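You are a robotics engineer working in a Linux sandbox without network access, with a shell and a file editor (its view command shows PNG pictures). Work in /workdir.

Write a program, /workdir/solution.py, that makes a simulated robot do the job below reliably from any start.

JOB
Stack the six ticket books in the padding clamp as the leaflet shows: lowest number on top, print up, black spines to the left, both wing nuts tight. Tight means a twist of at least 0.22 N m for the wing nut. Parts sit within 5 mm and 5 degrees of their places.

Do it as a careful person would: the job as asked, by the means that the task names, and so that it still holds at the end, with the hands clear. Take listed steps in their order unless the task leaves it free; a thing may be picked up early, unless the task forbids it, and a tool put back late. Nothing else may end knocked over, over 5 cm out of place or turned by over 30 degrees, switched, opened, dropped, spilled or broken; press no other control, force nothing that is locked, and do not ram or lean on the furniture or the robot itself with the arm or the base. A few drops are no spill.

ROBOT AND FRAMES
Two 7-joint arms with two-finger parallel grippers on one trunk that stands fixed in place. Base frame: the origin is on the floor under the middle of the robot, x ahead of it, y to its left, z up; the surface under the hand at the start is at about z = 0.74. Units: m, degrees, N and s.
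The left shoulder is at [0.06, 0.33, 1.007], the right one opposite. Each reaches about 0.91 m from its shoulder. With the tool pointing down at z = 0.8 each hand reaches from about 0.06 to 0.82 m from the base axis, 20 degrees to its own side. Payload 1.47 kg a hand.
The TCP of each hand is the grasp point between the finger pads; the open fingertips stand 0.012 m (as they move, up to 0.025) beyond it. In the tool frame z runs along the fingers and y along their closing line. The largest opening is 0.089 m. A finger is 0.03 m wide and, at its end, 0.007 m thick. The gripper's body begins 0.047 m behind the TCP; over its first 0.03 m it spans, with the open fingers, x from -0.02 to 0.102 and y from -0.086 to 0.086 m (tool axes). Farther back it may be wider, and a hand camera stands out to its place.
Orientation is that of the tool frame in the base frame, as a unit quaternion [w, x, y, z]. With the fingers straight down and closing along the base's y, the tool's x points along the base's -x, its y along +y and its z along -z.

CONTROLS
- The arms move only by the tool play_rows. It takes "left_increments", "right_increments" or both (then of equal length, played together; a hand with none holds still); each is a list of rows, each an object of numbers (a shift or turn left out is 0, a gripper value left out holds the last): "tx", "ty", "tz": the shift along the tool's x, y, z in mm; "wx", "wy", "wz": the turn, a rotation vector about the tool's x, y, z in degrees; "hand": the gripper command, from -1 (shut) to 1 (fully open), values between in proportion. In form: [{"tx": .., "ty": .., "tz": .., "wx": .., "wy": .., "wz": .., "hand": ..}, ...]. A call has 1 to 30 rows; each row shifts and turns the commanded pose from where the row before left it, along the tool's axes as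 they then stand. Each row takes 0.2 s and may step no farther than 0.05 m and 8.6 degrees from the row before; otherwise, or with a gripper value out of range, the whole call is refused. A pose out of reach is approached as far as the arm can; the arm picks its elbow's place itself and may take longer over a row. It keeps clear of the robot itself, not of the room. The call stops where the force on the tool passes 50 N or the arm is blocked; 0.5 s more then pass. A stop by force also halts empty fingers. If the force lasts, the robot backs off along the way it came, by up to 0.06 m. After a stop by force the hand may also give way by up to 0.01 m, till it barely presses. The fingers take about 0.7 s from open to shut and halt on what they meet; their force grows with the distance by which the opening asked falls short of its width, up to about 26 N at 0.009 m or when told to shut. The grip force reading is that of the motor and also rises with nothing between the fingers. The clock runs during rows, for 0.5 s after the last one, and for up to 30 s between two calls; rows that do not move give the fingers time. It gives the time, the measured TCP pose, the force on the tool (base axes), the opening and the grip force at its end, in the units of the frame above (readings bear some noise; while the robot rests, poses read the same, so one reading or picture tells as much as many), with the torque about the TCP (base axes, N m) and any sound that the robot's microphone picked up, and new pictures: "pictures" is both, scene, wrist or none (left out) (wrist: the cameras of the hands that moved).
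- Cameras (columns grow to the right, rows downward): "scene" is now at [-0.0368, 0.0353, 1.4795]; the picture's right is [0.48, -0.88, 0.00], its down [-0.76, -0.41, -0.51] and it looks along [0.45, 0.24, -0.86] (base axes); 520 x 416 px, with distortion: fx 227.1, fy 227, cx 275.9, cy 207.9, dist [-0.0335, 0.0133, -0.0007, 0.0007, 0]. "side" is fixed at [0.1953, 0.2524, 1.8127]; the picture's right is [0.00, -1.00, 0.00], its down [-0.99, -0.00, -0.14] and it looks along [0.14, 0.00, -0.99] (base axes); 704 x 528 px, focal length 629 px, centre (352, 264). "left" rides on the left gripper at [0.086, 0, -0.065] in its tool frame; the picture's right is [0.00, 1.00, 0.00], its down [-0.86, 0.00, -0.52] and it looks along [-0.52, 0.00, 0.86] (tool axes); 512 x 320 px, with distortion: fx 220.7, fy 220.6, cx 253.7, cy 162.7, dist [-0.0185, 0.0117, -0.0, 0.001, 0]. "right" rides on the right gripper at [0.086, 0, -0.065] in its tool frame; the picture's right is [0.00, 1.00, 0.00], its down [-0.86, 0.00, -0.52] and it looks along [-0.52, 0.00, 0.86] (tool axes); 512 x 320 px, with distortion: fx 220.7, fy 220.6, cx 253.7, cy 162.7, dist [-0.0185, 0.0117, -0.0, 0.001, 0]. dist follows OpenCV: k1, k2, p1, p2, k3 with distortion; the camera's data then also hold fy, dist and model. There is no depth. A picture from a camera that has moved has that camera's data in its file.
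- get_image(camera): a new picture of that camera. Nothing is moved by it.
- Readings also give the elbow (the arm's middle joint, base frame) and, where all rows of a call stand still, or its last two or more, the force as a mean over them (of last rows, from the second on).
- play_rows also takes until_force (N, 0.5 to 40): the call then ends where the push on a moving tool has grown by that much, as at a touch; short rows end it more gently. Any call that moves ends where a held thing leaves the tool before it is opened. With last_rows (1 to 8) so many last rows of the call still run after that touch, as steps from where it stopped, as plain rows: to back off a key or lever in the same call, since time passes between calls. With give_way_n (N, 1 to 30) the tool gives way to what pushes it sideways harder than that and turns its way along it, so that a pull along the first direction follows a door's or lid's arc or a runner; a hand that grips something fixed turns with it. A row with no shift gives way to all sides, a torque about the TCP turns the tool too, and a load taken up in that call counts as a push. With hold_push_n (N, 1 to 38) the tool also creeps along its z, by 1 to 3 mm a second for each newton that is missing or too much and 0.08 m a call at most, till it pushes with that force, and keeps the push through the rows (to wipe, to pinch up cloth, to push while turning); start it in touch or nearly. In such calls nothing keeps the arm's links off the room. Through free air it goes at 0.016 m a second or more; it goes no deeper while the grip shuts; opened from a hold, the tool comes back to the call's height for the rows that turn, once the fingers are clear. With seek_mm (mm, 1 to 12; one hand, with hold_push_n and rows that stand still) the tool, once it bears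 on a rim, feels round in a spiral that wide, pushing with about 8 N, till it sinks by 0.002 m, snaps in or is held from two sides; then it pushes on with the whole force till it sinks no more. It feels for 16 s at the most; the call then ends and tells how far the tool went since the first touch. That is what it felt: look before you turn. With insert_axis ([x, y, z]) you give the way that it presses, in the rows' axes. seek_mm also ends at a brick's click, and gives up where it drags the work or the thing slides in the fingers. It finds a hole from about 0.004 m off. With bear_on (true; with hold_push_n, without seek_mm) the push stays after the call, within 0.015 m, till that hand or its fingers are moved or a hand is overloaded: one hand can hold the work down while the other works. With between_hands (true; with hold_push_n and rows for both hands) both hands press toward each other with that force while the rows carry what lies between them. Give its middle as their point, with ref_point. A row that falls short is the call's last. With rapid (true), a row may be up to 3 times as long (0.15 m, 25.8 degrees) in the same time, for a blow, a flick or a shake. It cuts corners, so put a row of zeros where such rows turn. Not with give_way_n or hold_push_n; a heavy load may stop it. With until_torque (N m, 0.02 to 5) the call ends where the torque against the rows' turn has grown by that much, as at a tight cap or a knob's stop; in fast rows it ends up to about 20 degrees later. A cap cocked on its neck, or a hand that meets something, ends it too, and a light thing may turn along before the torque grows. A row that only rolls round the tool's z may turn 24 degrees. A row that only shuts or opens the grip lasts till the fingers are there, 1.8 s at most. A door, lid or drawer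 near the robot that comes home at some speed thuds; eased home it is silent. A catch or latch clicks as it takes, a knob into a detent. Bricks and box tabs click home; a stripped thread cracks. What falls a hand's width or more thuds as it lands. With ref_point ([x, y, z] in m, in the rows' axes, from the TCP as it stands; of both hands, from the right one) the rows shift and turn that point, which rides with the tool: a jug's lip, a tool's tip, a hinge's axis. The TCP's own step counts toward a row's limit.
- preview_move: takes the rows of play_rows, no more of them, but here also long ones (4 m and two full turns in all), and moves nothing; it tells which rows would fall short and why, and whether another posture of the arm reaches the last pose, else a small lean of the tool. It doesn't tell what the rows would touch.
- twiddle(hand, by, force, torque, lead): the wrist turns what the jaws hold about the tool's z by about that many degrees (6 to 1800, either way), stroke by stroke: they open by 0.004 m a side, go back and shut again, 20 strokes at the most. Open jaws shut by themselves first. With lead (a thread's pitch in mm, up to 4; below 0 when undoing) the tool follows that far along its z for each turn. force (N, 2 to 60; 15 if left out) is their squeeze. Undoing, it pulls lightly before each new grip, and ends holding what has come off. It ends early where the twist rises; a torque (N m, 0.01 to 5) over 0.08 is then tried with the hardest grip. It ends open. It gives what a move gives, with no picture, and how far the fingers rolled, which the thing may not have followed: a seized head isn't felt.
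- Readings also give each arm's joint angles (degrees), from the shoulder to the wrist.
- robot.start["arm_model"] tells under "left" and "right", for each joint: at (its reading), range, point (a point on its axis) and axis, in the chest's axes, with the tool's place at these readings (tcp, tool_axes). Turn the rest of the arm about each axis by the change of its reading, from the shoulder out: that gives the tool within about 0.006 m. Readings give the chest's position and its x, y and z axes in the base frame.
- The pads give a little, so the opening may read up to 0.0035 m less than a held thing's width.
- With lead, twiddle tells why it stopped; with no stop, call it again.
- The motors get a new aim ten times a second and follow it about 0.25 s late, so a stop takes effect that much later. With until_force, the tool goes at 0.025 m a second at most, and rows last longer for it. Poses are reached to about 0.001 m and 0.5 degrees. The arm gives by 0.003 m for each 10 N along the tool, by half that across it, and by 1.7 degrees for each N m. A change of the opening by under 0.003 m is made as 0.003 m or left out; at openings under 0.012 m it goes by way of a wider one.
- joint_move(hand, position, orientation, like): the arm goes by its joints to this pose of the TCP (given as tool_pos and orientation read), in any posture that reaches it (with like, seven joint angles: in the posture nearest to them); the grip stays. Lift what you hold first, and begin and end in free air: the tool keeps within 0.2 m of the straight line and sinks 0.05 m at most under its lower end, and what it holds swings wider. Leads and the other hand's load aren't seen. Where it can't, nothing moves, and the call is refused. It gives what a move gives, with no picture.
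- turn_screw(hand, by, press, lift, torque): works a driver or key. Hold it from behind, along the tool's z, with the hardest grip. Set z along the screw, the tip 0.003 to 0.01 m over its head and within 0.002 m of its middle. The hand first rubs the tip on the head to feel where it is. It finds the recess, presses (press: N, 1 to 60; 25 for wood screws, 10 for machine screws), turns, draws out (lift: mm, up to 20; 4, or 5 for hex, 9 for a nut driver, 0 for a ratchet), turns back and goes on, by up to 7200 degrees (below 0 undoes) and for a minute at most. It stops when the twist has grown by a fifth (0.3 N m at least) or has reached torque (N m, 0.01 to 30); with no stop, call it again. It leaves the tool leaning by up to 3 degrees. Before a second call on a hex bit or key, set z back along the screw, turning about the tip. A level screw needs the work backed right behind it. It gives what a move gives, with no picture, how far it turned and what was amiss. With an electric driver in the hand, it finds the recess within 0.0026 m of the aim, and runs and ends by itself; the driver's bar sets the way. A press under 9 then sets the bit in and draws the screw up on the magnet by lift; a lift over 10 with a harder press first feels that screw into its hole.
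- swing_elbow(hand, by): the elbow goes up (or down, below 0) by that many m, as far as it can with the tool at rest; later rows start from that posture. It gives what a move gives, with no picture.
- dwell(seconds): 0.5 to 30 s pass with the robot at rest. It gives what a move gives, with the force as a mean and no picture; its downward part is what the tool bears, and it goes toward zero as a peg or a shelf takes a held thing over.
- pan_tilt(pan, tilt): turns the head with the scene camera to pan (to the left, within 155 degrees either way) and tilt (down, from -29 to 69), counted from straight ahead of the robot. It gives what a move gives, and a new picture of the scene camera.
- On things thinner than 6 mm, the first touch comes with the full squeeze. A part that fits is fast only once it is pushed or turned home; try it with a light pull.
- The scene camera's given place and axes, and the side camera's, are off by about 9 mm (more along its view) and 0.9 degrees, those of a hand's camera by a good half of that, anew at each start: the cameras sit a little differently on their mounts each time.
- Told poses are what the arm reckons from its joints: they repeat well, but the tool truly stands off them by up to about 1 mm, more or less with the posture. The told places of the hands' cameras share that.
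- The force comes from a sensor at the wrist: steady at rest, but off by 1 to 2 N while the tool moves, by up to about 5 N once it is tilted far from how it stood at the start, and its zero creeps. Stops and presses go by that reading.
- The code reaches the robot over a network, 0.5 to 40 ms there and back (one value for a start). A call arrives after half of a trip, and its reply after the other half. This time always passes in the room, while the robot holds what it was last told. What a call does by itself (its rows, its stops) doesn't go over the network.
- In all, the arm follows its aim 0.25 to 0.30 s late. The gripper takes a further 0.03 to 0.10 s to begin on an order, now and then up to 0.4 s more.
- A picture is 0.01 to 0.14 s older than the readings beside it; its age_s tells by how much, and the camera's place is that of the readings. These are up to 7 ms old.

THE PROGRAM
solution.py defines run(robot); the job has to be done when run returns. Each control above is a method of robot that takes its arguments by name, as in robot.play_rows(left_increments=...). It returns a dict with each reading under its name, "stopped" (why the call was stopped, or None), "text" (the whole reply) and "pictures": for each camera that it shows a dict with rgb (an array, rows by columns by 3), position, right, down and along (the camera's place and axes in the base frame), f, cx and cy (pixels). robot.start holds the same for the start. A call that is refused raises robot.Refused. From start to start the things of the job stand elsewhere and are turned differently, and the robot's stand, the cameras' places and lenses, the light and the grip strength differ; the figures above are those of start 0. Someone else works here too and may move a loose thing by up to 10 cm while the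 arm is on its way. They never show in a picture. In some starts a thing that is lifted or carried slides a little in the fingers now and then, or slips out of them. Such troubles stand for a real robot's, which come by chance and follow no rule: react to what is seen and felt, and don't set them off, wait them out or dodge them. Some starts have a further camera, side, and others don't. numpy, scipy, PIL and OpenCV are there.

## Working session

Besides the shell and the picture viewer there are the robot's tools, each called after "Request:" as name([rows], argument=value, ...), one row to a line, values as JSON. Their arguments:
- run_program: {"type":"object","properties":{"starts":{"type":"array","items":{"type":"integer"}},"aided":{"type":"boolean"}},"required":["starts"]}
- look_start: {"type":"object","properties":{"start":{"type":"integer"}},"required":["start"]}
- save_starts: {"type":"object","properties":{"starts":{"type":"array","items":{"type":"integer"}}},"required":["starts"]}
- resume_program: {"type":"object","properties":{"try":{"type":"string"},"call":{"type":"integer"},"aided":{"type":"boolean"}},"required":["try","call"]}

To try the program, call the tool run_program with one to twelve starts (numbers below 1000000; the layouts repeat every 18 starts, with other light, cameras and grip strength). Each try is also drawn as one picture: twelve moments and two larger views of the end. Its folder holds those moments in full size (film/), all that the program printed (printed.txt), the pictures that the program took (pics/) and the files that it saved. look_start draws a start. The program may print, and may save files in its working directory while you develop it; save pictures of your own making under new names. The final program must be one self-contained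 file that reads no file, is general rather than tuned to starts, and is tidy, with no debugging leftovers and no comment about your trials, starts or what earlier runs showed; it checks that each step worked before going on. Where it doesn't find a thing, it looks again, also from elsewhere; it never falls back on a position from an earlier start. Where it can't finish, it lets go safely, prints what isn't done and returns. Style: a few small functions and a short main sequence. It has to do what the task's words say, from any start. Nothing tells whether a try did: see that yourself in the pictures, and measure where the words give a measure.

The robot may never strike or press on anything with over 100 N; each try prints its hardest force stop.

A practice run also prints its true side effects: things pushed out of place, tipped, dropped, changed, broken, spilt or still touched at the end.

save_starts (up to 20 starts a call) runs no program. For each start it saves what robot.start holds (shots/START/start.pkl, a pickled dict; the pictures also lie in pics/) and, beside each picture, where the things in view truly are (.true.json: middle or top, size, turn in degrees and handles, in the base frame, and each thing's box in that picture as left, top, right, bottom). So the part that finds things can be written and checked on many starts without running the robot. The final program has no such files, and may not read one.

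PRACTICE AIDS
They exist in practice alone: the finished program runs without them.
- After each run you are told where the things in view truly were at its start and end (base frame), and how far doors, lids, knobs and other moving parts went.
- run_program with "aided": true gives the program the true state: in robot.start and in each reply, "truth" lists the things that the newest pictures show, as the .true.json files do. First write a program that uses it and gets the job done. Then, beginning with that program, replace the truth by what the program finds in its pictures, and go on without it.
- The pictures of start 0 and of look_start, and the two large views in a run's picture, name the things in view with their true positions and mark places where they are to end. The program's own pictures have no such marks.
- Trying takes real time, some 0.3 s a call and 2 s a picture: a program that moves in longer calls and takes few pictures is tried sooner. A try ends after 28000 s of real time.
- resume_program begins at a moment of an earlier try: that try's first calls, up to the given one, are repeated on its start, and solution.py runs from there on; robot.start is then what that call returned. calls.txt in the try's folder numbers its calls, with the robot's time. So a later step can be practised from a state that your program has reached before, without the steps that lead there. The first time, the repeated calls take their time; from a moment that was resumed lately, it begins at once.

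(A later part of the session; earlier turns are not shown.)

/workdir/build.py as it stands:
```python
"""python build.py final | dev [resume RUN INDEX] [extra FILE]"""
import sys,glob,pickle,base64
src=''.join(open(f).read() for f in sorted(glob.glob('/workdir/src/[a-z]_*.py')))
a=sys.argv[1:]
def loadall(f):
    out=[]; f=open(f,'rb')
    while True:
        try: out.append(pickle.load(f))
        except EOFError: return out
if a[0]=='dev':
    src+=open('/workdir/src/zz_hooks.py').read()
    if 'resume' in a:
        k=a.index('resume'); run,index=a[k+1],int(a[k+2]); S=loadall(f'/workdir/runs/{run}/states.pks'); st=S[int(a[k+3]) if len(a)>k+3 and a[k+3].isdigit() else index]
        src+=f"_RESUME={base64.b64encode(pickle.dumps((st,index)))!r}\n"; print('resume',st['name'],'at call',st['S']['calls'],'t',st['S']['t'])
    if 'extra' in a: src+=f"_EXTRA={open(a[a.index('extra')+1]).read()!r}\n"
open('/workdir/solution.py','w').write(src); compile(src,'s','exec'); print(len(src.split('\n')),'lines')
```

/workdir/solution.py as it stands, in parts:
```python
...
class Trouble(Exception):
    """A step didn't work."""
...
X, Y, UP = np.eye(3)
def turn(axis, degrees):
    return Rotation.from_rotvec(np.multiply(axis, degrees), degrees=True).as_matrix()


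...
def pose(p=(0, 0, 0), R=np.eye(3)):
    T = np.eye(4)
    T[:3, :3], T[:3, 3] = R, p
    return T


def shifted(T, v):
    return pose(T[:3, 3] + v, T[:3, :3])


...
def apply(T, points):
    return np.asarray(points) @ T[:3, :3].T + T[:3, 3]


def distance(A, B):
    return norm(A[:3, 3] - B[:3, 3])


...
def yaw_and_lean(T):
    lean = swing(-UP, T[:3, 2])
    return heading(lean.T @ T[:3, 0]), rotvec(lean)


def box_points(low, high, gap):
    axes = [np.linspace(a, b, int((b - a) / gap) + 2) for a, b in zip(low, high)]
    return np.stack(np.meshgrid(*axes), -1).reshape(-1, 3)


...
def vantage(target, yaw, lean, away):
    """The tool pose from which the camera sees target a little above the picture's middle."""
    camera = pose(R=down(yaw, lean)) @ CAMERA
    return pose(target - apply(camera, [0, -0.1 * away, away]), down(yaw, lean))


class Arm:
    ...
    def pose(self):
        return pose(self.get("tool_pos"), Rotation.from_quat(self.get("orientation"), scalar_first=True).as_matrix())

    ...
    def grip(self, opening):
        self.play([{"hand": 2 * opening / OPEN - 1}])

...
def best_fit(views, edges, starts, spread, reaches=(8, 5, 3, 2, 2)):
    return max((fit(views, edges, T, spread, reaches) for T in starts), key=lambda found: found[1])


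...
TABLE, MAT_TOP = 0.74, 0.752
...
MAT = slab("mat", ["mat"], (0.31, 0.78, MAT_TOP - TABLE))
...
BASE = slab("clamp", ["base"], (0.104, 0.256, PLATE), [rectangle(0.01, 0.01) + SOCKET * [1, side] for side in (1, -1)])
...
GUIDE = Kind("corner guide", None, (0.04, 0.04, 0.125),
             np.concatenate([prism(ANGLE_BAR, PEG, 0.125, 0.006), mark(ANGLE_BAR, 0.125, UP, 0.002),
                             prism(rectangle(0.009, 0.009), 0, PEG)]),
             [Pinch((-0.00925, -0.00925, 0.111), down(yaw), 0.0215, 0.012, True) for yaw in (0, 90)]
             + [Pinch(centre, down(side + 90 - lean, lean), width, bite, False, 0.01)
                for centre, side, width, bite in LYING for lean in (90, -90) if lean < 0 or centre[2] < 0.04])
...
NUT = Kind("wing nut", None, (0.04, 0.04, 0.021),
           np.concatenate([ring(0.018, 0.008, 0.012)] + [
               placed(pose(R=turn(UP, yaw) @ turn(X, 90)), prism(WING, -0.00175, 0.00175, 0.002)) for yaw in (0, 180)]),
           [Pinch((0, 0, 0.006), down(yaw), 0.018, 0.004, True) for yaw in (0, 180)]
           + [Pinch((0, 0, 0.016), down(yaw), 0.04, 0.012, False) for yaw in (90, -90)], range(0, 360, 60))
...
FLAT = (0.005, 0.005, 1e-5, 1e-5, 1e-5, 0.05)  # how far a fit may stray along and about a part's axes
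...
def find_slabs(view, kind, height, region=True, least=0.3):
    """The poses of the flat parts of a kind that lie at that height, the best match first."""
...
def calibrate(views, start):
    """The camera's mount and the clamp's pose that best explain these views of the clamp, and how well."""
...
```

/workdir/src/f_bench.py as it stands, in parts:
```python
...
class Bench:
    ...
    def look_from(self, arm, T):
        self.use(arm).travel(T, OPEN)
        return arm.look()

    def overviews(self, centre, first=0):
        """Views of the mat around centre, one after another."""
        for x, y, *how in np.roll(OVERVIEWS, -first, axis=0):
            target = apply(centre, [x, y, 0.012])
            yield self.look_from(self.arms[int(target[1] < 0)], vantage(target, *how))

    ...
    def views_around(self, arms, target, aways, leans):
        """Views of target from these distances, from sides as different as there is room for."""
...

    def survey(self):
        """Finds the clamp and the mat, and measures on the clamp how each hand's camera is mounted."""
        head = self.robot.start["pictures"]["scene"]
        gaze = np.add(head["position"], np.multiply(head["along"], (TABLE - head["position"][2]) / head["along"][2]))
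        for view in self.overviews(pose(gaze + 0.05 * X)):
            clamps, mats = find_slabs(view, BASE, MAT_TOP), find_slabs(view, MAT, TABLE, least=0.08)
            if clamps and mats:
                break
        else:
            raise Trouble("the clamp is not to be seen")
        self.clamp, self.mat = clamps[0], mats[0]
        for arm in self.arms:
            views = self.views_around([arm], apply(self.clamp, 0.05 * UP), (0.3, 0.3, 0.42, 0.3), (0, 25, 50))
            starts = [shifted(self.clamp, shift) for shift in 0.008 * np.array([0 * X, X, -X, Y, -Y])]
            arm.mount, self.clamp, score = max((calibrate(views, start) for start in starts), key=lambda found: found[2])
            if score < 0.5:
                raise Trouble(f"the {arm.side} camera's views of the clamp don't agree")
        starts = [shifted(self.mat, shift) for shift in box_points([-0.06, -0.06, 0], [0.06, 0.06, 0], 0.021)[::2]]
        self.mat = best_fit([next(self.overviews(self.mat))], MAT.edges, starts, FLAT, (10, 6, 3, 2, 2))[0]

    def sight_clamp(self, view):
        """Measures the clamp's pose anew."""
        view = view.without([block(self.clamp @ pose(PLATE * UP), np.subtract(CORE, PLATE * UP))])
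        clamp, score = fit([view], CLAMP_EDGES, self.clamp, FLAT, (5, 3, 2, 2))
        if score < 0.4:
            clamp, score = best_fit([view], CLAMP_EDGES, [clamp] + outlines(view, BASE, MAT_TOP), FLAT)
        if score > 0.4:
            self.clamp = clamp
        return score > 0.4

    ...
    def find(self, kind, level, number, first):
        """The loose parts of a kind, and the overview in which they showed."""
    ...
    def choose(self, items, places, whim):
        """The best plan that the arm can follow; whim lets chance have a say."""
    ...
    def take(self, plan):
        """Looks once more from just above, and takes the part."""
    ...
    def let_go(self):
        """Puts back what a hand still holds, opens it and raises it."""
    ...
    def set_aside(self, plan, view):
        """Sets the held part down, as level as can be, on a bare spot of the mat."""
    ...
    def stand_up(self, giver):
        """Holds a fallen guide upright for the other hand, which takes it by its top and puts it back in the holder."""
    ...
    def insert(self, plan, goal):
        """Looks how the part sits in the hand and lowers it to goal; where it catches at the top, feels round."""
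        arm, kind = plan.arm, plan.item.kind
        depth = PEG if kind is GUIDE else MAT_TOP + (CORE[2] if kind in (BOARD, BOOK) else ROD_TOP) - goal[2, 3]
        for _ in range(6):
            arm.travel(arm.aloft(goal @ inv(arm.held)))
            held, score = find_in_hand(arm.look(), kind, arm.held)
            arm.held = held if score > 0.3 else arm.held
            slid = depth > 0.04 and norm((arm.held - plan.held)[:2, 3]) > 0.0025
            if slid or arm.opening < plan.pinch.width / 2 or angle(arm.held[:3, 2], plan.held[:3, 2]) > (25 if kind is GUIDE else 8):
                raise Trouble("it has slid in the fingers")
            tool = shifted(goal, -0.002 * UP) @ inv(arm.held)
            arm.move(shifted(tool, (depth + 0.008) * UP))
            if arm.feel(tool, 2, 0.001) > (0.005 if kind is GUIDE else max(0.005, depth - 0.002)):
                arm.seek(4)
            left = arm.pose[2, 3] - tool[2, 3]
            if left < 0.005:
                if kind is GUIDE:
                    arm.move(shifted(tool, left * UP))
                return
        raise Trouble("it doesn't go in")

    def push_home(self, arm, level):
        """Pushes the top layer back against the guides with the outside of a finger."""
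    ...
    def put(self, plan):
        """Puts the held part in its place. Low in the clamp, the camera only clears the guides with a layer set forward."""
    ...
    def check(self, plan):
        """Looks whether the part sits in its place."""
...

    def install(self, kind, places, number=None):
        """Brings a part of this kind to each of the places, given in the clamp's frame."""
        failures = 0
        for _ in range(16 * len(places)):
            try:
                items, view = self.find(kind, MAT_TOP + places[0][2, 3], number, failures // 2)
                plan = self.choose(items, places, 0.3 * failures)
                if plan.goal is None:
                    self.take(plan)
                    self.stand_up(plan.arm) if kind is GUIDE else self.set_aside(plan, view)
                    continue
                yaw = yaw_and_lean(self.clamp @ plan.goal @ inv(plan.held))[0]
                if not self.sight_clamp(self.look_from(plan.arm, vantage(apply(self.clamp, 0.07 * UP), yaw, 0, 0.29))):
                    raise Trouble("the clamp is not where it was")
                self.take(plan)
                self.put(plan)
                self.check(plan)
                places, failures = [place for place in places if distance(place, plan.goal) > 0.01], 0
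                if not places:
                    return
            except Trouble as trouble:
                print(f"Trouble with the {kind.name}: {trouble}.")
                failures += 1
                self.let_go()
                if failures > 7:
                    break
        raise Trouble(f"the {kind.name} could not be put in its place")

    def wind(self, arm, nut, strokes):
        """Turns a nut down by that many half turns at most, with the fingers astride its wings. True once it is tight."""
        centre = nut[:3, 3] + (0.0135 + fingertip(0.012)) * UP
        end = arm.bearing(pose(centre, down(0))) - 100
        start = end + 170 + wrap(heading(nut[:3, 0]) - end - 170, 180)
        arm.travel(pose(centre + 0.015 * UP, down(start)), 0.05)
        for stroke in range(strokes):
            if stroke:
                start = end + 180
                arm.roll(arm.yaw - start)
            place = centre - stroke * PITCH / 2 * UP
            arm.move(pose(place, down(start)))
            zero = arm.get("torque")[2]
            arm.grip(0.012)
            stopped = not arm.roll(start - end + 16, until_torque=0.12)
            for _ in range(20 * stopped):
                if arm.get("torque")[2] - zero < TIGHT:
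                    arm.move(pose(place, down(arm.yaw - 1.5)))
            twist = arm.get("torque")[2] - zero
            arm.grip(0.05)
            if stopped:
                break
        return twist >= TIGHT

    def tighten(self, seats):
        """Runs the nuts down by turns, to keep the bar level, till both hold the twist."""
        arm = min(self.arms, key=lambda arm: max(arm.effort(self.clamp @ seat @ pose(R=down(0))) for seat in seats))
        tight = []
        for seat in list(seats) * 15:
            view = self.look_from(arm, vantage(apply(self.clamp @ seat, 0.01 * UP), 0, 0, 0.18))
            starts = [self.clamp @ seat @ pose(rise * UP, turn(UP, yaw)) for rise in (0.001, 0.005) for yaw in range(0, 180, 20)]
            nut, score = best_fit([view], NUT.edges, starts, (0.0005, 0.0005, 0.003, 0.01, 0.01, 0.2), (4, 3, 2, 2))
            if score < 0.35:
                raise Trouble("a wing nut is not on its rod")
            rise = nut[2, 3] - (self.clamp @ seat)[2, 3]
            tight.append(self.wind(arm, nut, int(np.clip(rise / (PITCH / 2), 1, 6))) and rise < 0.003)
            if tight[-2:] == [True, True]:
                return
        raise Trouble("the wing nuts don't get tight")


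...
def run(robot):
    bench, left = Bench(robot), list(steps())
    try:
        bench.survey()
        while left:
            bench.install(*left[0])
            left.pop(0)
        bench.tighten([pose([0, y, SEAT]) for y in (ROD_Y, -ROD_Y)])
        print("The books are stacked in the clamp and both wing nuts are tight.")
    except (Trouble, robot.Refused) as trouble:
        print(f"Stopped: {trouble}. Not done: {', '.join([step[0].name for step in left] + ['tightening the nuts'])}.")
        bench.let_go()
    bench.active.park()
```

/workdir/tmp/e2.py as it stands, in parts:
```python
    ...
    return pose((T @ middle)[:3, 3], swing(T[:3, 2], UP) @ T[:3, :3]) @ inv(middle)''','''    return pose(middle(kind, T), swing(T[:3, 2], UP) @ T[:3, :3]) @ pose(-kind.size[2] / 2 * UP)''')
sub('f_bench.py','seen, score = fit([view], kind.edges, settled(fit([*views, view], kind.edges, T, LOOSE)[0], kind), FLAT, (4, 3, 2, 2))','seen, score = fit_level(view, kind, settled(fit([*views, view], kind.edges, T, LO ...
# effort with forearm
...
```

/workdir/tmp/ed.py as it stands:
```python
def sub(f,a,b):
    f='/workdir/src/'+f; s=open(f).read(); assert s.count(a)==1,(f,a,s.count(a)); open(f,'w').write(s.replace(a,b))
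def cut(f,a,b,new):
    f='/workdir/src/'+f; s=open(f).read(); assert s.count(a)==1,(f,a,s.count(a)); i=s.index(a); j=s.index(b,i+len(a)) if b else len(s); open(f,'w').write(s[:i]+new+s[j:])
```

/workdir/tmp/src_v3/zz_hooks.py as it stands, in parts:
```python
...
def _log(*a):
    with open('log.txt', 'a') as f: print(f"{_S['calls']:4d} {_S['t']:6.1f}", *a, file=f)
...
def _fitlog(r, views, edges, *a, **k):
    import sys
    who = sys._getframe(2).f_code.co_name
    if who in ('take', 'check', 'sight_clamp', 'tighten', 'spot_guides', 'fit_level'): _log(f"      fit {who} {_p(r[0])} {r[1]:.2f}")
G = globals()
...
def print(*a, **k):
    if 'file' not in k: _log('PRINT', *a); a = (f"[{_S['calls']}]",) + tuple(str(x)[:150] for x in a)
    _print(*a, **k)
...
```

```bash
cd /workdir/tmp && cat > e1.py <<'E'
from ed import *
F='f_bench.py'
cut(F,'''    def survey(self):''','''    def sight_clamp''','''    def measure_mount(self, arm):
        """Measures on the clamp how the arm's camera is mounted. False if the views don't agree."""
        views = self.views_around([arm], apply(self.clamp, 0.05 * UP), (0.3, 0.3, 0.42, 0.3), (0, 25, 50))
        starts = [shifted(self.clamp, shift) for shift in 0.008 * np.array([0 * X, X, -X, Y, -Y])]
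        mount, clamp, score = max((calibrate(views, start) for start in starts), key=lambda found: found[2])
        if score > 0.5:
            arm.mount, self.clamp = mount, clamp
        return score > 0.5

    def survey(self):
        """Finds the clamp and the mat, beginning where the head looks, and calibrates both hands' cameras."""
        head = self.robot.start["pictures"]["scene"]
        gaze = np.add(head["position"], np.multiply(head["along"], (TABLE - head["position"][2]) / head["along"][2]))
        for view in self.overviews(pose(gaze + 0.05 * X)):
            clamps, mats = find_slabs(view, BASE, MAT_TOP), find_slabs(view, MAT, TABLE, least=0.08)
            if clamps and mats:
                self.clamp, self.mat = clamps[0], mats[0]
                if all(self.measure_mount(arm) for arm in self.arms):
                    break
        else:
            raise Trouble("the clamp is not to be seen")
        starts = [shifted(self.mat, shift) for shift in box_points([-0.06, -0.06, 0], [0.06, 0.06, 0], 0.021)[::2]]
        self.mat = best_fit([next(self.overviews(self.mat))], MAT.edges, starts, FLAT, (10, 6, 3, 2, 2))[0]

''')
cut(F,'''    def install(self, kind''','''    def wind(''','''    def bring(self, kind, places, number, failures):
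        """Brings a part to one of the places and gives that place, or None if it only laid it out for a better grip."""
        items, view = self.find(kind, MAT_TOP + places[0][2, 3], number, failures // 2)
        plan = self.choose(items, places, 0.3 * failures)
        if plan.goal is None:
            self.take(plan)
            return self.stand_up(plan.arm) if kind is GUIDE else self.set_aside(plan, view)
        yaw = yaw_and_lean(self.clamp @ plan.goal @ inv(plan.held))[0]
        if not self.sight_clamp(self.look_from(plan.arm, vantage(apply(self.clamp, 0.07 * UP), yaw, 0, 0.29))):
            raise Trouble("the clamp is not where it was")
        self.take(plan)
        self.put(plan)
        self.check(plan)
        return plan.goal

    def install(self, kind, places, number=None):
        """Fills each of the places, given in the clamp's frame, with a part of this kind; after trouble it starts afresh."""
        failures = 0
        for _ in range(16 * len(places)):
            try:
                filled = self.bring(kind, places, number, failures)
                if filled is not None:
                    places, failures = [place for place in places if distance(place, filled) > 0.01], 0
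            except (Trouble, self.robot.Refused) as trouble:
                print(f"Trouble with the {kind.name}: {trouble}.")
                failures += 1
                self.let_go()
            if not places or failures > 7:
                break
        if places:
            raise Trouble(f"the {kind.name} could not be put in its place")

    def sight_nut(self, arm, seat):
        """The pose of the nut on the rod above this seat."""
        for side in (0, 45, -45):
            view = self.look_from(arm, vantage(apply(self.clamp @ seat, 0.01 * UP), side, 0, 0.18))
            starts = [self.clamp @ seat @ pose(rise * UP, turn(UP, yaw)) for rise in (0.001, 0.005) for yaw in range(0, 180, 20)]
            nut, score = best_fit([view], NUT.edges, starts, (0.0005, 0.0005, 0.003, 0.01, 0.01, 0.2), (4, 3, 2, 2))
            if score > 0.35:
                return nut
            self.sight_clamp(self.look_from(arm, vantage(apply(self.clamp, 0.07 * UP), side, 0, 0.29)))
        raise Trouble("a wing nut is not on its rod")

''')
cut(F,'''            view = self.look_from(arm, vantage(apply(self.clamp @ seat, 0.01 * UP), 0, 0, 0.18))''','''            rise = nut''','''            nut = self.sight_nut(arm, seat)
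''')
sub(F,'''    except (Trouble, robot.Refused) as trouble:
        print(f"Stopped''','''    except Exception as trouble:
        print(f"Stopped''')
sub('zz_hooks.py',"'tighten', 'spot_guides'","'sight_nut', 'spot_guides'")
sub('zz_hooks.py',"""_log(f"      fit {who} {_p""","""_log(f"      fit {who.replace('sight_nut', 'tighten')} {_p""")
E
python e1.py; cd ..; python build.py dev; python -m pyflakes solution.py 2>&1 | head; tail -32 src/f_bench.py
```

```text
1276 lines
python3.13: No module named pyflakes
            nut = self.sight_nut(arm, seat)
            rise = nut[2, 3] - (self.clamp @ seat)[2, 3]
            tight.append(self.wind(arm, nut, int(np.clip(rise / (PITCH / 2), 1, 6))) and rise < 0.003)
            if tight[-2:] == [True, True]:
                return
        raise Trouble("the wing nuts don't get tight")


def steps():
    """The leaflet's steps: each kind of part with its places in the clamp's frame."""
    yield GUIDE, [pose([*SOCKET * [1, side], PLATE - PEG], turn(UP, yaw)) for side, yaw in ((1, 0), (-1, -90))]
    level = PLATE
    for kind, number in [(BOARD, None), *((BOOK, number) for number in sorted(NUMBERS, reverse=True)), (BOARD, None), (BAR, None)]:
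        yield kind, [pose(level * UP)], number
        level += kind.size[2]
    yield COLLAR, [pose([0, y, level]) for y in (ROD_Y, -ROD_Y)]
    yield NUT, [pose([0, y, ROD_TOP - 0.005]) for y in (ROD_Y, -ROD_Y)]


def run(robot):
    bench, left = Bench(robot), list(steps())
    try:
        bench.survey()
        while left:
            bench.install(*left[0])
            left.pop(0)
        bench.tighten([pose([0, y, SEAT]) for y in (ROD_Y, -ROD_Y)])
        print("The books are stacked in the clamp and both wing nuts are tight.")
    except Exception as trouble:
        print(f"Stopped: {trouble}. Not done: {', '.join([step[0].name for step in left] + ['tightening the nuts'])}.")
        bench.let_go()
    bench.active.park()
```

```bash
cd /workdir/tmp && cat > e1.py <<'E'
from ed import *
F='f_bench.py'
sub(F,'''            return self.stand_up(plan.arm) if kind is GUIDE else self.set_aside(plan, view)
''','''            if kind is GUIDE:
                self.stand_up(plan.arm)
            else:
                self.set_aside(plan, view)
            return None
''')
E
python e1.py; cd ..; python build.py dev
```

```text
1280 lines
```

Request:
run_program(starts=[54,55,56,57,58,59,60,61,62,63,64,65], aided=true)

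```text
start 54: the program ran to its end; ended at 1318 s after 814 calls; force stops 0; side effects: none; picture: runs/033_start54/film.png
truly, at the start (base frame, m): corner guide middle [0.522, 0.048, 0.819], turned -90.0 degrees; corner guide middle [0.523, -0.022, 0.819], turned -90.0 degrees; orange ticket book middle [0.279, 0.569, 0.76], turned -89.0 degrees; blue ticket book middle [0.372, 0.0, 0.76], turned -90.0 degrees; green ticket book middle [0.451, 0.48, 0.76], turned -90.0 degrees; pink ticket book middle [0.372, 0.48, 0.76], turned -90.0 degrees; yellow ticket book middle [0.292, -0.021, 0.76], turned 98.0 degrees; white ticket book middle [0.53, 0.48, 0.76], turned -90.0 degrees; pressing board middle [0.451, 0.0, 0.758], turned -90.0 degrees; pressing board middle [0.47, 0.24, 0.758], turned -90.0 degrees; top bar middle [0.531, 0.24, 0.758], turned -90.0 degrees; steel collar middle [0.512, 0.603, 0.756], turned 109.0 degrees; steel collar middle [0.25, 0.092, 0.751], turned -55.0 degrees; wing nut middle [0.414, 0.615, 0.763], turned -146.0 degrees; wing nut middle [0.473, -0.13, 0.763], turned -13.0 degrees; padding clamp base middle [0.367, 0.24, 0.839], turned -90.0 degrees
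truly, at the end (base frame, m): corner guide middle [0.385, 0.174, 0.823], turned -91.0 degrees; corner guide middle [0.387, 0.304, 0.823], turned -1.0 degrees; orange ticket book middle [0.364, 0.24, 0.793], turned -89.0 degrees; blue ticket book middle [0.364, 0.24, 0.809], turned -92.0 degrees; green ticket book middle [0.366, 0.239, 0.825], turned -91.0 degrees; pink ticket book middle [0.366, 0.24, 0.84], turned -91.0 degrees; yellow ticket book middle [0.364, 0.24, 0.856], turned -91.0 degrees; white ticket book middle [0.364, 0.239, 0.872], turned -91.0 degrees; pressing board middle [0.365, 0.24, 0.78], turned 90.0 degrees; pressing board middle [0.366, 0.239, 0.886], turned -91.0 degrees; top bar middle [0.366, 0.24, 0.898], turned -91.0 degrees; steel collar middle [0.364, 0.132, 0.908], turned -66.0 degrees; steel collar middle [0.368, 0.348, 0.908], turned 96.0 degrees; wing nut middle [0.367, 0.348, 0.923], turned 179.0 degrees; wing nut middle [0.363, 0.132, 0.923], turned 21.0 degrees; padding clamp base middle [0.365, 0.24, 0.839], turned -91.0 degrees
[332] Trouble with the top bar: it doesn't sit in its place.
[427] Trouble with the collar: something is in the fingers' way.
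[813] The books are stacked in the clamp and both wing nuts are tight.
sim 1318s calls 814 views 135 real 1160s cpu 82s

start 55: the program ran to its end; ended at 1130 s after 618 calls; force stops 0; side effects: none; picture: runs/033_start55/film.png
truly, at the start (base frame, m): corner guide middle [0.573, -0.052, 0.819], turned -90.0 degrees; corner guide middle [0.573, -0.122, 0.819], turned -90.0 degrees; orange ticket book middle [0.344, 0.38, 0.76], turned -90.0 degrees; blue ticket book middle [0.423, -0.087, 0.76], turned -86.0 degrees; green ticket book middle [0.501, 0.38, 0.76], turned -90.0 degrees; pink ticket book middle [0.422, 0.38, 0.76], turned -90.0 degrees; yellow ticket book middle [0.344, -0.1, 0.76], turned -90.0 degrees; white ticket book middle [0.58, 0.38, 0.76], turned -90.0 degrees; pressing board middle [0.501, -0.1, 0.758], turned -90.0 degrees; pressing board middle [0.52, 0.14, 0.758], turned -90.0 degrees; top bar middle [0.581, 0.14, 0.758], turned -90.0 degrees; steel collar middle [0.507, 0.479, 0.756], turned -148.0 degrees; steel collar middle [0.556, -0.182, 0.756], turned -179.0 degrees; wing nut middle [0.372, 0.5, 0.763], turned 35.0 degrees; wing nut middle [0.455, -0.225, 0.763], turned -164.0 degrees; padding clamp base middle [0.417, 0.14, 0.839], turned -90.0 degrees
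truly, at the end (base frame, m): corner guide middle [0.438, 0.206, 0.824], turned -1.0 degrees; corner guide middle [0.435, 0.075, 0.823], turned -89.0 degrees; orange ticket book middle [0.413, 0.14, 0.794], turned -91.0 degrees; blue ticket book middle [0.412, 0.14, 0.81], turned -91.0 degrees; green ticket book middle [0.414, 0.141, 0.826], turned -90.0 degrees; pink ticket book middle [0.413, 0.14, 0.842], turned -89.0 degrees; yellow ticket book middle [0.413, 0.14, 0.858], turned -89.0 degrees; white ticket book middle [0.413, 0.14, 0.874], turned -89.0 degrees; pressing board middle [0.413, 0.14, 0.78], turned -91.0 degrees; pressing board middle [0.413, 0.143, 0.888], turned -90.0 degrees; top bar middle [0.416, 0.142, 0.9], turned 89.0 degrees; steel collar middle [0.414, 0.032, 0.91], turned -144.0 degrees; steel collar middle [0.417, 0.248, 0.91], turned 153.0 degrees; wing nut middle [0.417, 0.249, 0.925], turned -141.0 degrees; wing nut middle [0.414, 0.033, 0.925], turned -168.0 degrees
[617] The books are stacked in the clamp and both wing nuts are tight.
sim 1130s calls 618 views 116 real 1049s cpu 66s

start 56: the program ran to its end; ended at 1270 s after 711 calls; force stops 0; side effects: none; picture: runs/033_start56/film.png
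truly, at the start (base frame, m): corner guide middle [0.523, -0.053, 0.819], turned -90.0 degrees; corner guide middle [0.523, -0.123, 0.819], turned -90.0 degrees; orange ticket book middle [0.267, 0.474, 0.76], turned 82.0 degrees; blue ticket book middle [0.372, -0.1, 0.76], turned -90.0 degrees; green ticket book middle [0.451, 0.38, 0.76], turned -90.0 degrees; pink ticket book middle [0.372, 0.38, 0.76], turned -90.0 degrees; yellow ticket book middle [0.294, -0.1, 0.76], turned -90.0 degrees; white ticket book middle [0.544, 0.443, 0.76], turned 95.0 degrees; pressing board middle [0.451, -0.1, 0.758], turned -90.0 degrees; pressing board middle [0.47, 0.14, 0.758], turned -90.0 degrees; top bar middle [0.531, 0.14, 0.758], turned -90.0 degrees; steel collar middle [0.267, 0.235, 0.756], turned 24.0 degrees; steel collar middle [0.575, -0.18, 0.751], turned -57.0 degrees; wing nut middle [0.352, 0.498, 0.763], turned 0.0 degrees; wing nut middle [0.323, -0.241, 0.763], turned 44.0 degrees; padding clamp base middle [0.367, 0.14, 0.839], turned -90.0 degrees
truly, at the end (base frame, m): corner guide middle [0.388, 0.075, 0.823], turned -90.0 degrees; corner guide middle [0.388, 0.205, 0.823], turned -1.0 degrees; orange ticket book middle [0.366, 0.14, 0.793], turned -92.0 degrees; blue ticket book middle [0.366, 0.14, 0.809], turned -91.0 degrees; green ticket book middle [0.366, 0.141, 0.825], turned -90.0 degrees; pink ticket book middle [0.366, 0.141, 0.84], turned -90.0 degrees; yellow ticket book middle [0.366, 0.14, 0.856], turned -90.0 degrees; white ticket book middle [0.366, 0.141, 0.872], turned -90.0 degrees; pressing board middle [0.366, 0.139, 0.78], turned -90.0 degrees; pressing board middle [0.366, 0.141, 0.886], turned 90.0 degrees; top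 bar middle [0.367, 0.141, 0.898], turned -90.0 degrees; steel collar middle [0.367, 0.032, 0.908], turned -6.0 degrees; steel collar middle [0.366, 0.248, 0.908], turned 10.0 degrees; wing nut middle [0.367, 0.032, 0.923], turned -127.0 degrees; wing nut middle [0.367, 0.248, 0.923], turned 0.0 degrees
[309] Trouble with the ticket book: it doesn't go in.
[710] The books are stacked in the clamp and both wing nuts are tight.
sim 1270s calls 711 views 131 real 1141s cpu 75s

start 57: the program ran to its end; ended at 1457 s after 818 calls; force stops 0; side effects: none; picture: runs/033_start57/film.png
truly, at the start (base frame, m): corner guide middle [0.573, -0.003, 0.819], turned -90.0 degrees; corner guide middle [0.573, -0.073, 0.819], turned -90.0 degrees; orange ticket book middle [0.344, 0.43, 0.76], turned -90.0 degrees; blue ticket book middle [0.422, -0.05, 0.76], turned -90.0 degrees; green ticket book middle [0.501, 0.43, 0.76], turned -90.0 degrees; pink ticket book middle [0.422, 0.43, 0.76], turned -90.0 degrees; yellow ticket book middle [0.344, -0.05, 0.76], turned -90.0 degrees; white ticket book middle [0.58, 0.43, 0.76], turned -90.0 degrees; pressing board middle [0.501, -0.05, 0.758], turned -90.0 degrees; pressing board middle [0.52, 0.19, 0.758], turned -90.0 degrees; top bar middle [0.581, 0.19, 0.758], turned -90.0 degrees; steel collar middle [0.306, 0.584, 0.752], turned -139.0 degrees; steel collar middle [0.507, -0.206, 0.751], turned 38.0 degrees; wing nut middle [0.462, 0.6, 0.749], turned 178.0 degrees; wing nut middle [0.464, -0.156, 0.763], turned -85.0 degrees; padding clamp base middle [0.417, 0.19, 0.839], turned -90.0 degrees
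truly, at the end (base frame, m): corner guide middle [0.436, 0.123, 0.824], turned -91.0 degrees; corner guide middle [0.437, 0.254, 0.823], turned -1.0 degrees; orange ticket book middle [0.415, 0.188, 0.794], turned -92.0 degrees; blue ticket book middle [0.414, 0.189, 0.81], turned -92.0 degrees; green ticket book middle [0.416, 0.189, 0.825], turned -90.0 degrees; pink ticket book middle [0.415, 0.189, 0.841], turned -91.0 degrees; yellow ticket book middle [0.415, 0.189, 0.857], turned -91.0 degrees; white ticket book middle [0.414, 0.189, 0.873], turned -91.0 degrees; pressing board middle [0.415, 0.189, 0.78], turned -92.0 degrees; pressing board middle [0.415, 0.19, 0.887], turned -91.0 degrees; top bar middle [0.415, 0.189, 0.899], turned 89.0 degrees; steel collar middle [0.414, 0.082, 0.91], turned 61.0 degrees; steel collar middle [0.417, 0.298, 0.907], turned -46.0 degrees; wing nut middle [0.415, 0.081, 0.925], turned -180.0 degrees; wing nut middle [0.417, 0.297, 0.922], turned -106.0 degrees
[230] Trouble with the ticket book: the fingers missed it.
[376] Trouble with the top bar: it doesn't go in.
[817] The books are stacked in the clamp and both wing nuts are tight.
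sim 1457s calls 818 views 148 real 1304s cpu 96s

start 58: the program ran to its end; ended at 1433 s after 812 calls; force stops 0; side effects: none; picture: runs/033_start58/film.png
truly, at the start (base frame, m): corner guide middle [0.623, -0.102, 0.819], turned -90.0 degrees; corner guide middle [0.623, -0.172, 0.819], turned -90.0 degrees; orange ticket book middle [0.394, 0.33, 0.76], turned -90.0 degrees; blue ticket book middle [0.472, -0.15, 0.76], turned -90.0 degrees; green ticket book middle [0.551, 0.33, 0.76], turned -90.0 degrees; pink ticket book middle [0.472, 0.33, 0.76], turned -90.0 degrees; yellow ticket book middle [0.394, -0.15, 0.76], turned -90.0 degrees; white ticket book middle [0.671, 0.419, 0.759], turned 2.0 degrees; pressing board middle [0.551, -0.15, 0.758], turned -90.0 degrees; pressing board middle [0.57, 0.09, 0.758], turned -90.0 degrees; top bar middle [0.631, 0.09, 0.758], turned -90.0 degrees; steel collar middle [0.536, 0.486, 0.751], turned 69.0 degrees; steel collar middle [0.588, -0.306, 0.751], turned -107.0 degrees; wing nut middle [0.466, 0.498, 0.749], turned 160.0 degrees; wing nut middle [0.452, -0.268, 0.763], turned 0.0 degrees; padding clamp base middle [0.467, 0.09, 0.839], turned -90.0 degrees
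truly, at the end (base frame, m): corner guide middle [0.487, 0.155, 0.823], turned -1.0 degrees; corner guide middle [0.487, 0.025, 0.823], turned -90.0 degrees; orange ticket book middle [0.464, 0.09, 0.793], turned -92.0 degrees; blue ticket book middle [0.465, 0.09, 0.809], turned -89.0 degrees; green ticket book middle [0.465, 0.09, 0.824], turned -90.0 degrees; pink ticket book middle [0.467, 0.09, 0.84], turned -90.0 degrees; yellow ticket book middle [0.466, 0.09, 0.856], turned -90.0 degrees; white ticket book middle [0.466, 0.091, 0.872], turned -91.0 degrees; pressing board middle [0.465, 0.091, 0.78], turned -89.0 degrees; pressing board middle [0.466, 0.09, 0.886], turned 90.0 degrees; top bar middle [0.467, 0.09, 0.898], turned 90.0 degrees; steel collar middle [0.467, 0.198, 0.908], turned 104.0 degrees; steel collar middle [0.465, -0.018, 0.908], turned -76.0 degrees; wing nut middle [0.467, 0.198, 0.923], turned 0.0 degrees; wing nut middle [0.466, -0.018, 0.922], turned -3.0 degrees; letter tray middle [0.08, 0.842, 0.892], turned 0.0 degrees
[486] Trouble with the wing nut: the fingers missed it.
[810] The books are stacked in the clamp and both wing nuts are tight.
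sim 1433s calls 812 views 143 real 1229s cpu 94s

start 59: the program ran to its end; ended at 1214 s after 697 calls; force stops 0; side effects: none; picture: runs/033_start59/film.png
truly, at the start (base frame, m): corner guide middle [0.573, 0.047, 0.819], turned -90.0 degrees; corner guide middle [0.573, -0.023, 0.819], turned -90.0 degrees; orange ticket book middle [0.344, 0.48, 0.76], turned -90.0 degrees; blue ticket book middle [0.422, 0.0, 0.76], turned -90.0 degrees; green ticket book middle [0.501, 0.48, 0.76], turned -90.0 degrees; pink ticket book middle [0.422, 0.48, 0.76], turned -90.0 degrees; yellow ticket book middle [0.344, 0.0, 0.76], turned -90.0 degrees; white ticket book middle [0.58, 0.48, 0.76], turned -90.0 degrees; pressing board middle [0.501, 0.0, 0.758], turned -90.0 degrees; pressing board middle [0.52, 0.24, 0.758], turned -90.0 degrees; top bar middle [0.581, 0.24, 0.758], turned -90.0 degrees; steel collar middle [0.457, 0.586, 0.756], turned -25.0 degrees; steel collar middle [0.562, -0.145, 0.756], turned 159.0 degrees; wing nut middle [0.402, 0.598, 0.763], turned 0.0 degrees; wing nut middle [0.419, -0.093, 0.763], turned -178.0 degrees; padding clamp base middle [0.417, 0.24, 0.839], turned -90.0 degrees
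truly, at the end (base frame, m): corner guide middle [0.438, 0.175, 0.823], turned -90.0 degrees; corner guide middle [0.438, 0.305, 0.823], turned 1.0 degrees; orange ticket book middle [0.415, 0.24, 0.793], turned -89.0 degrees; blue ticket book middle [0.415, 0.24, 0.809], turned -91.0 degrees; green ticket book middle [0.415, 0.24, 0.825], turned -91.0 degrees; pink ticket book middle [0.416, 0.24, 0.84], turned -91.0 degrees; yellow ticket book middle [0.414, 0.24, 0.856], turned -91.0 degrees; white ticket book middle [0.414, 0.239, 0.872], turned -91.0 degrees; pressing board middle [0.416, 0.239, 0.78], turned -91.0 degrees; pressing board middle [0.415, 0.24, 0.886], turned 89.0 degrees; top bar middle [0.417, 0.24, 0.898], turned 90.0 degrees; steel collar middle [0.418, 0.348, 0.908], turned -8.0 degrees; steel collar middle [0.416, 0.132, 0.908], turned -179.0 degrees; wing nut middle [0.417, 0.132, 0.923], turned -1.0 degrees; wing nut middle [0.417, 0.348, 0.923], turned 92.0 degrees; padding clamp base middle [0.417, 0.24, 0.839], turned -90.0 degrees
[136] Trouble with the ticket book: it is not where it was.
[154] Trouble with the ticket book: something is in the fingers' way.
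[168] Trouble with the ticket book: something is in the fingers' way.
[696] The books are stacked in the clamp and both wing nuts are tight.
sim 1214s calls 697 views 130 real 1137s cpu 79s

start 60: the program ran to its end; ended at 1083 s after 623 calls; force stops 0; side effects: none; picture: runs/033_start60/film.png
truly, at the start (base frame, m): corner guide middle [0.523, -0.002, 0.819], turned -90.0 degrees; corner guide middle [0.523, -0.072, 0.819], turned -90.0 degrees; orange ticket book middle [0.291, 0.406, 0.76], turned -94.0 degrees; blue ticket book middle [0.372, -0.05, 0.76], turned -90.0 degrees; green ticket book middle [0.451, 0.43, 0.76], turned -90.0 degrees; pink ticket book middle [0.372, 0.43, 0.76], turned -90.0 degrees; yellow ticket book middle [0.294, -0.05, 0.76], turned -90.0 degrees; white ticket book middle [0.571, 0.51, 0.759], turned 177.0 degrees; pressing board middle [0.451, -0.05, 0.758], turned -90.0 degrees; pressing board middle [0.47, 0.19, 0.758], turned -90.0 degrees; top bar middle [0.531, 0.19, 0.758], turned -90.0 degrees; steel collar middle [0.52, 0.387, 0.756], turned 120.0 degrees; steel collar middle [0.546, -0.142, 0.756], turned -18.0 degrees; wing nut middle [0.322, 0.568, 0.763], turned -34.0 degrees; wing nut middle [0.352, -0.168, 0.763], turned 0.0 degrees; padding clamp base middle [0.367, 0.19, 0.839], turned -90.0 degrees
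truly, at the end (base frame, m): corner guide middle [0.386, 0.125, 0.823], turned -90.0 degrees; corner guide middle [0.386, 0.256, 0.823], turned 0.0 degrees; orange ticket book middle [0.363, 0.19, 0.793], turned -91.0 degrees; blue ticket book middle [0.363, 0.19, 0.809], turned -91.0 degrees; green ticket book middle [0.365, 0.189, 0.825], turned -90.0 degrees; pink ticket book middle [0.364, 0.19, 0.84], turned -90.0 degrees; yellow ticket book middle [0.364, 0.19, 0.856], turned -90.0 degrees; white ticket book middle [0.364, 0.19, 0.872], turned -90.0 degrees; pressing board middle [0.364, 0.19, 0.78], turned -91.0 degrees; pressing board middle [0.364, 0.19, 0.886], turned -90.0 degrees; top bar middle [0.365, 0.191, 0.898], turned -90.0 degrees; steel collar middle [0.364, 0.083, 0.908], turned 62.0 degrees; steel collar middle [0.365, 0.298, 0.908], turned 154.0 degrees; wing nut middle [0.365, 0.083, 0.923], turned -85.0 degrees; wing nut middle [0.366, 0.299, 0.923], turned -100.0 degrees; padding clamp base middle [0.366, 0.191, 0.839], turned -90.0 degrees
[622] The books are stacked in the clamp and both wing nuts are tight.
sim 1083s calls 623 views 115 real 916s cpu 66s

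start 61: the program ran to its end; ended at 1284 s after 756 calls; force stops 0; side effects: none; picture: runs/033_start61/film.png
truly, at the start (base frame, m): corner guide middle [0.523, 0.047, 0.819], turned -90.0 degrees; corner guide middle [0.523, -0.023, 0.819], turned -90.0 degrees; orange ticket book middle [0.282, 0.541, 0.76], turned -83.0 degrees; blue ticket book middle [0.372, 0.0, 0.76], turned -90.0 degrees; green ticket book middle [0.451, 0.48, 0.76], turned -90.0 degrees; pink ticket book middle [0.372, 0.48, 0.76], turned -90.0 degrees; yellow ticket book middle [0.294, 0.0, 0.76], turned -90.0 degrees; white ticket book middle [0.53, 0.48, 0.76], turned -90.0 degrees; pressing board middle [0.451, 0.0, 0.758], turned -90.0 degrees; pressing board middle [0.47, 0.24, 0.758], turned -90.0 degrees; top bar middle [0.531, 0.24, 0.758], turned -90.0 degrees; steel collar middle [0.472, 0.617, 0.756], turned 22.0 degrees; steel collar middle [0.258, 0.114, 0.756], turned -13.0 degrees; wing nut middle [0.364, 0.64, 0.756], turned 116.0 degrees; wing nut middle [0.352, -0.118, 0.763], turned 0.0 degrees; padding clamp base middle [0.367, 0.24, 0.839], turned -90.0 degrees
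truly, at the end (base frame, m): corner guide middle [0.387, 0.175, 0.823], turned -89.0 degrees; corner guide middle [0.387, 0.305, 0.823], turned 0.0 degrees; orange ticket book middle [0.365, 0.24, 0.793], turned -89.0 degrees; blue ticket book middle [0.366, 0.24, 0.809], turned -90.0 degrees; green ticket book middle [0.366, 0.24, 0.824], turned -90.0 degrees; pink ticket book middle [0.367, 0.24, 0.84], turned -90.0 degrees; yellow ticket book middle [0.365, 0.241, 0.856], turned -90.0 degrees; white ticket book middle [0.367, 0.24, 0.872], turned -90.0 degrees; pressing board middle [0.365, 0.24, 0.78], turned 91.0 degrees; pressing board middle [0.366, 0.239, 0.886], turned 90.0 degrees; top bar middle [0.367, 0.241, 0.898], turned -90.0 degrees; steel collar middle [0.367, 0.348, 0.908], turned -99.0 degrees; steel collar middle [0.368, 0.132, 0.908], turned 107.0 degrees; wing nut middle [0.366, 0.348, 0.923], turned -180.0 degrees; wing nut middle [0.367, 0.132, 0.922], turned -73.0 degrees; padding clamp base middle [0.367, 0.24, 0.839], turned -90.0 degrees
[755] The books are stacked in the clamp and both wing nuts are tight.
sim 1284s calls 756 views 129 real 1156s cpu 75s

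start 62: the program ran to its end; ended at 1323 s after 745 calls; force stops 0; side effects: none; picture: runs/033_start62/film.png
truly, at the start (base frame, m): corner guide middle [0.522, 0.048, 0.819], turned -90.0 degrees; corner guide middle [0.523, -0.022, 0.819], turned -90.0 degrees; orange ticket book middle [0.294, 0.48, 0.76], turned -90.0 degrees; blue ticket book middle [0.372, 0.0, 0.76], turned -90.0 degrees; green ticket book middle [0.451, 0.48, 0.76], turned -90.0 degrees; pink ticket book middle [0.372, 0.48, 0.76], turned -90.0 degrees; yellow ticket book middle [0.294, 0.0, 0.76], turned -90.0 degrees; white ticket book middle [0.53, 0.48, 0.76], turned -90.0 degrees; pressing board middle [0.451, 0.0, 0.758], turned -90.0 degrees; pressing board middle [0.47, 0.24, 0.758], turned -90.0 degrees; top bar middle [0.531, 0.24, 0.758], turned -90.0 degrees; steel collar middle [0.267, 0.601, 0.756], turned -173.0 degrees; steel collar middle [0.522, -0.134, 0.756], turned -93.0 degrees; wing nut middle [0.352, 0.598, 0.763], turned 0.0 degrees; wing nut middle [0.463, -0.129, 0.763], turned 167.0 degrees; padding clamp base middle [0.367, 0.24, 0.839], turned -90.0 degrees
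truly, at the end (base frame, m): corner guide middle [0.387, 0.175, 0.823], turned -90.0 degrees; corner guide middle [0.387, 0.305, 0.823], turned -4.0 degrees; orange ticket book middle [0.366, 0.241, 0.794], turned -90.0 degrees; blue ticket book middle [0.364, 0.24, 0.81], turned -91.0 degrees; green ticket book middle [0.464, 0.081, 0.76], turned -90.0 degrees; pink ticket book middle [0.372, 0.48, 0.76], turned -90.0 degrees; yellow ticket book middle [0.294, 0.0, 0.76], turned -90.0 degrees; white ticket book middle [0.53, 0.48, 0.76], turned -90.0 degrees; pressing board middle [0.364, 0.241, 0.78], turned 91.0 degrees; pressing board middle [0.47, 0.24, 0.758], turned -90.0 degrees; top bar middle [0.531, 0.24, 0.758], turned -90.0 degrees; steel collar middle [0.266, 0.601, 0.756], turned -173.0 degrees; steel collar middle [0.522, -0.134, 0.756], turned -93.0 degrees; wing nut middle [0.352, 0.598, 0.763], turned 0.0 degrees; wing nut middle [0.463, -0.129, 0.763], turned 167.0 degrees; padding clamp base middle [0.367, 0.24, 0.839], turned -90.0 degrees
[210] Trouble with the ticket book: the left arm was stopped: stopped in row 4 (left hand): the held thing left the tool; the commanded pose is now the meas
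[231] Trouble with the ticket book: the left arm was stopped: stopped in row 5 (left hand): the held thing left the tool; the commanded pose is now the meas
[400] Trouble with the ticket book: it is not where it was.
[742] Stopped: the ticket book could not be put in its place. Not done: ticket book, ticket book, ticket book, ticket book, pressing board, top bar, collar,
sim 1323s calls 745 views 147 real 995s cpu 94s

start 63: the program ran to its end; ended at 1230 s after 711 calls; force stops 0; side effects: none; picture: runs/033_start63/film.png
truly, at the start (base frame, m): corner guide middle [0.573, -0.002, 0.819], turned -90.0 degrees; corner guide middle [0.573, -0.072, 0.819], turned -90.0 degrees; orange ticket book middle [0.344, 0.43, 0.76], turned -90.0 degrees; blue ticket book middle [0.422, -0.05, 0.76], turned -90.0 degrees; green ticket book middle [0.501, 0.43, 0.76], turned -90.0 degrees; pink ticket book middle [0.422, 0.43, 0.76], turned -90.0 degrees; yellow ticket book middle [0.344, -0.05, 0.76], turned -90.0 degrees; white ticket book middle [0.58, 0.43, 0.76], turned -90.0 degrees; pressing board middle [0.501, -0.05, 0.758], turned -90.0 degrees; pressing board middle [0.52, 0.19, 0.758], turned -90.0 degrees; top bar middle [0.581, 0.19, 0.758], turned -90.0 degrees; steel collar middle [0.347, 0.586, 0.752], turned -19.0 degrees; steel collar middle [0.58, -0.166, 0.756], turned 81.0 degrees; wing nut middle [0.433, 0.566, 0.763], turned 146.0 degrees; wing nut middle [0.406, -0.198, 0.763], turned 161.0 degrees; padding clamp base middle [0.417, 0.19, 0.839], turned -90.0 degrees
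truly, at the end (base frame, m): corner guide middle [0.437, 0.125, 0.823], turned -90.0 degrees; corner guide middle [0.437, 0.255, 0.823], turned 0.0 degrees; orange ticket book middle [0.415, 0.19, 0.793], turned -92.0 degrees; blue ticket book middle [0.415, 0.19, 0.809], turned -90.0 degrees; green ticket book middle [0.416, 0.19, 0.825], turned -90.0 degrees; pink ticket book middle [0.416, 0.189, 0.84], turned -90.0 degrees; yellow ticket book middle [0.416, 0.19, 0.856], turned -90.0 degrees; white ticket book middle [0.416, 0.19, 0.872], turned -90.0 degrees; pressing board middle [0.415, 0.19, 0.78], turned -91.0 degrees; pressing board middle [0.416, 0.189, 0.886], turned 90.0 degrees; top bar middle [0.417, 0.19, 0.898], turned 90.0 degrees; steel collar middle [0.417, 0.298, 0.908], turned 87.0 degrees; steel collar middle [0.416, 0.081, 0.908], turned 93.0 degrees; wing nut middle [0.417, 0.298, 0.923], turned 179.0 degrees; wing nut middle [0.416, 0.082, 0.923], turned 57.0 degrees
[431] Trouble with the collar: the fingers missed it.
[710] The books are stacked in the clamp and both wing nuts are tight.
sim 1230s calls 711 views 132 real 1078s cpu 80s

start 64: the program ran to its end; ended at 1310 s after 732 calls; force stops 0; side effects: none; picture: runs/033_start64/film.png
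truly, at the start (base frame, m): corner guide middle [0.623, -0.003, 0.819], turned -90.0 degrees; corner guide middle [0.623, -0.073, 0.819], turned -90.0 degrees; orange ticket book middle [0.394, 0.43, 0.76], turned -90.0 degrees; blue ticket book middle [0.472, -0.05, 0.76], turned -90.0 degrees; green ticket book middle [0.551, 0.43, 0.76], turned -90.0 degrees; pink ticket book middle [0.472, 0.43, 0.76], turned -90.0 degrees; yellow ticket book middle [0.394, -0.05, 0.76], turned -90.0 degrees; white ticket book middle [0.63, 0.43, 0.76], turned -90.0 degrees; pressing board middle [0.585, -0.158, 0.758], turned 155.0 degrees; pressing board middle [0.57, 0.19, 0.758], turned -90.0 degrees; top bar middle [0.631, 0.19, 0.758], turned -90.0 degrees; steel collar middle [0.598, 0.587, 0.751], turned -115.0 degrees; steel collar middle [0.674, -0.069, 0.751], turned 21.0 degrees; wing nut middle [0.473, 0.597, 0.749], turned 163.0 degrees; wing nut middle [0.464, -0.213, 0.753], turned 119.0 degrees; padding clamp base middle [0.467, 0.19, 0.839], turned -90.0 degrees
truly, at the end (base frame, m): corner guide middle [0.488, 0.125, 0.823], turned -90.0 degrees; corner guide middle [0.487, 0.255, 0.823], turned 0.0 degrees; orange ticket book middle [0.465, 0.191, 0.793], turned -91.0 degrees; blue ticket book middle [0.465, 0.189, 0.809], turned -89.0 degrees; green ticket book middle [0.466, 0.19, 0.825], turned -90.0 degrees; pink ticket book middle [0.465, 0.191, 0.84], turned -90.0 degrees; yellow ticket book middle [0.465, 0.19, 0.856], turned -90.0 degrees; white ticket book middle [0.464, 0.19, 0.872], turned -90.0 degrees; pressing board middle [0.467, 0.191, 0.78], turned -90.0 degrees; pressing board middle [0.465, 0.19, 0.886], turned -90.0 degrees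; top bar middle [0.467, 0.19, 0.898], turned 90.0 degrees; steel collar middle [0.467, 0.082, 0.908], turned -13.0 degrees; steel collar middle [0.467, 0.299, 0.908], turned 99.0 degrees; wing nut middle [0.467, 0.082, 0.923], turned -60.0 degrees; wing nut middle [0.467, 0.298, 0.923], turned 154.0 degrees
[731] The books are stacked in the clamp and both wing nuts are tight.
sim 1310s calls 732 views 135 real 1145s cpu 92s

start 65: the program ran to its end; ended at 1804 s after 962 calls; force stops 0; side effects: none; picture: runs/033_start65/film.png
truly, at the start (base frame, m): corner guide middle [0.622, 0.048, 0.819], turned -90.0 degrees; corner guide middle [0.623, -0.022, 0.819], turned -90.0 degrees; orange ticket book middle [0.363, 0.457, 0.76], turned 102.0 degrees; blue ticket book middle [0.472, 0.0, 0.76], turned -90.0 degrees; green ticket book middle [0.551, 0.48, 0.76], turned -90.0 degrees; pink ticket book middle [0.472, 0.48, 0.76], turned -90.0 degrees; yellow ticket book middle [0.394, 0.0, 0.76], turned -90.0 degrees; white ticket book middle [0.637, 0.505, 0.76], turned 103.0 degrees; pressing board middle [0.551, 0.0, 0.758], turned -90.0 degrees; pressing board middle [0.57, 0.24, 0.758], turned -90.0 degrees; top bar middle [0.631, 0.24, 0.758], turned -90.0 degrees; steel collar middle [0.44, 0.642, 0.752], turned -3.0 degrees; steel collar middle [0.377, -0.13, 0.756], turned 166.0 degrees; wing nut middle [0.406, 0.571, 0.763], turned 23.0 degrees; wing nut middle [0.416, -0.168, 0.749], turned 164.0 degrees; padding clamp base middle [0.467, 0.24, 0.839], turned -90.0 degrees
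truly, at the end (base frame, m): corner guide middle [0.485, 0.174, 0.823], turned -90.0 degrees; corner guide middle [0.487, 0.304, 0.823], turned 0.0 degrees; orange ticket book middle [0.464, 0.238, 0.794], turned -89.0 degrees; blue ticket book middle [0.463, 0.239, 0.81], turned -91.0 degrees; green ticket book middle [0.464, 0.239, 0.826], turned -91.0 degrees; pink ticket book middle [0.464, 0.238, 0.842], turned -91.0 degrees; yellow ticket book middle [0.463, 0.239, 0.858], turned -91.0 degrees; white ticket book middle [0.463, 0.24, 0.874], turned -91.0 degrees; pressing board middle [0.462, 0.239, 0.78], turned -91.0 degrees; pressing board middle [0.461, 0.24, 0.888], turned 89.0 degrees; top bar middle [0.465, 0.24, 0.9], turned 89.0 degrees; steel collar middle [0.467, 0.347, 0.91], turned 30.0 degrees; steel collar middle [0.464, 0.131, 0.91], turned -100.0 degrees; wing nut middle [0.464, 0.131, 0.93], turned 65.0 degrees; wing nut middle [0.467, 0.347, 0.93], turned 61.0 degrees; padding clamp base middle [0.465, 0.239, 0.839], turned -91.0 degrees
[520] Trouble with the wing nut: it doesn't sit in its place.
[596] Trouble with the wing nut: it has slid in the fingers.
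[655] Trouble with the wing nut: it doesn't go in.
[696] Trouble with the wing nut: it has slid in the fingers.
[751] Trouble with the wing nut: it has slid in the fingers.
[812] Trouble with the wing nut: it is not to be seen.
[833] Trouble with the wing nut: it is not to be seen.
[854] Trouble with the wing nut: it is not to be seen.
[875] Trouble with the wing nut: it is not to be seen.
[895] Trouble with the wing nut: it is not to be seen.
[915] Trouble with the wing nut: it is not to be seen.
[936] Trouble with the wing nut: it is not to be seen.
[956] Trouble with the wing nut: it is not to be seen.
[958] Stopped: the wing nut could not be put in its place. Not done: wing nut, tightening the nuts.
sim 1804s calls 962 views 224 real 1621s cpu 131s
```

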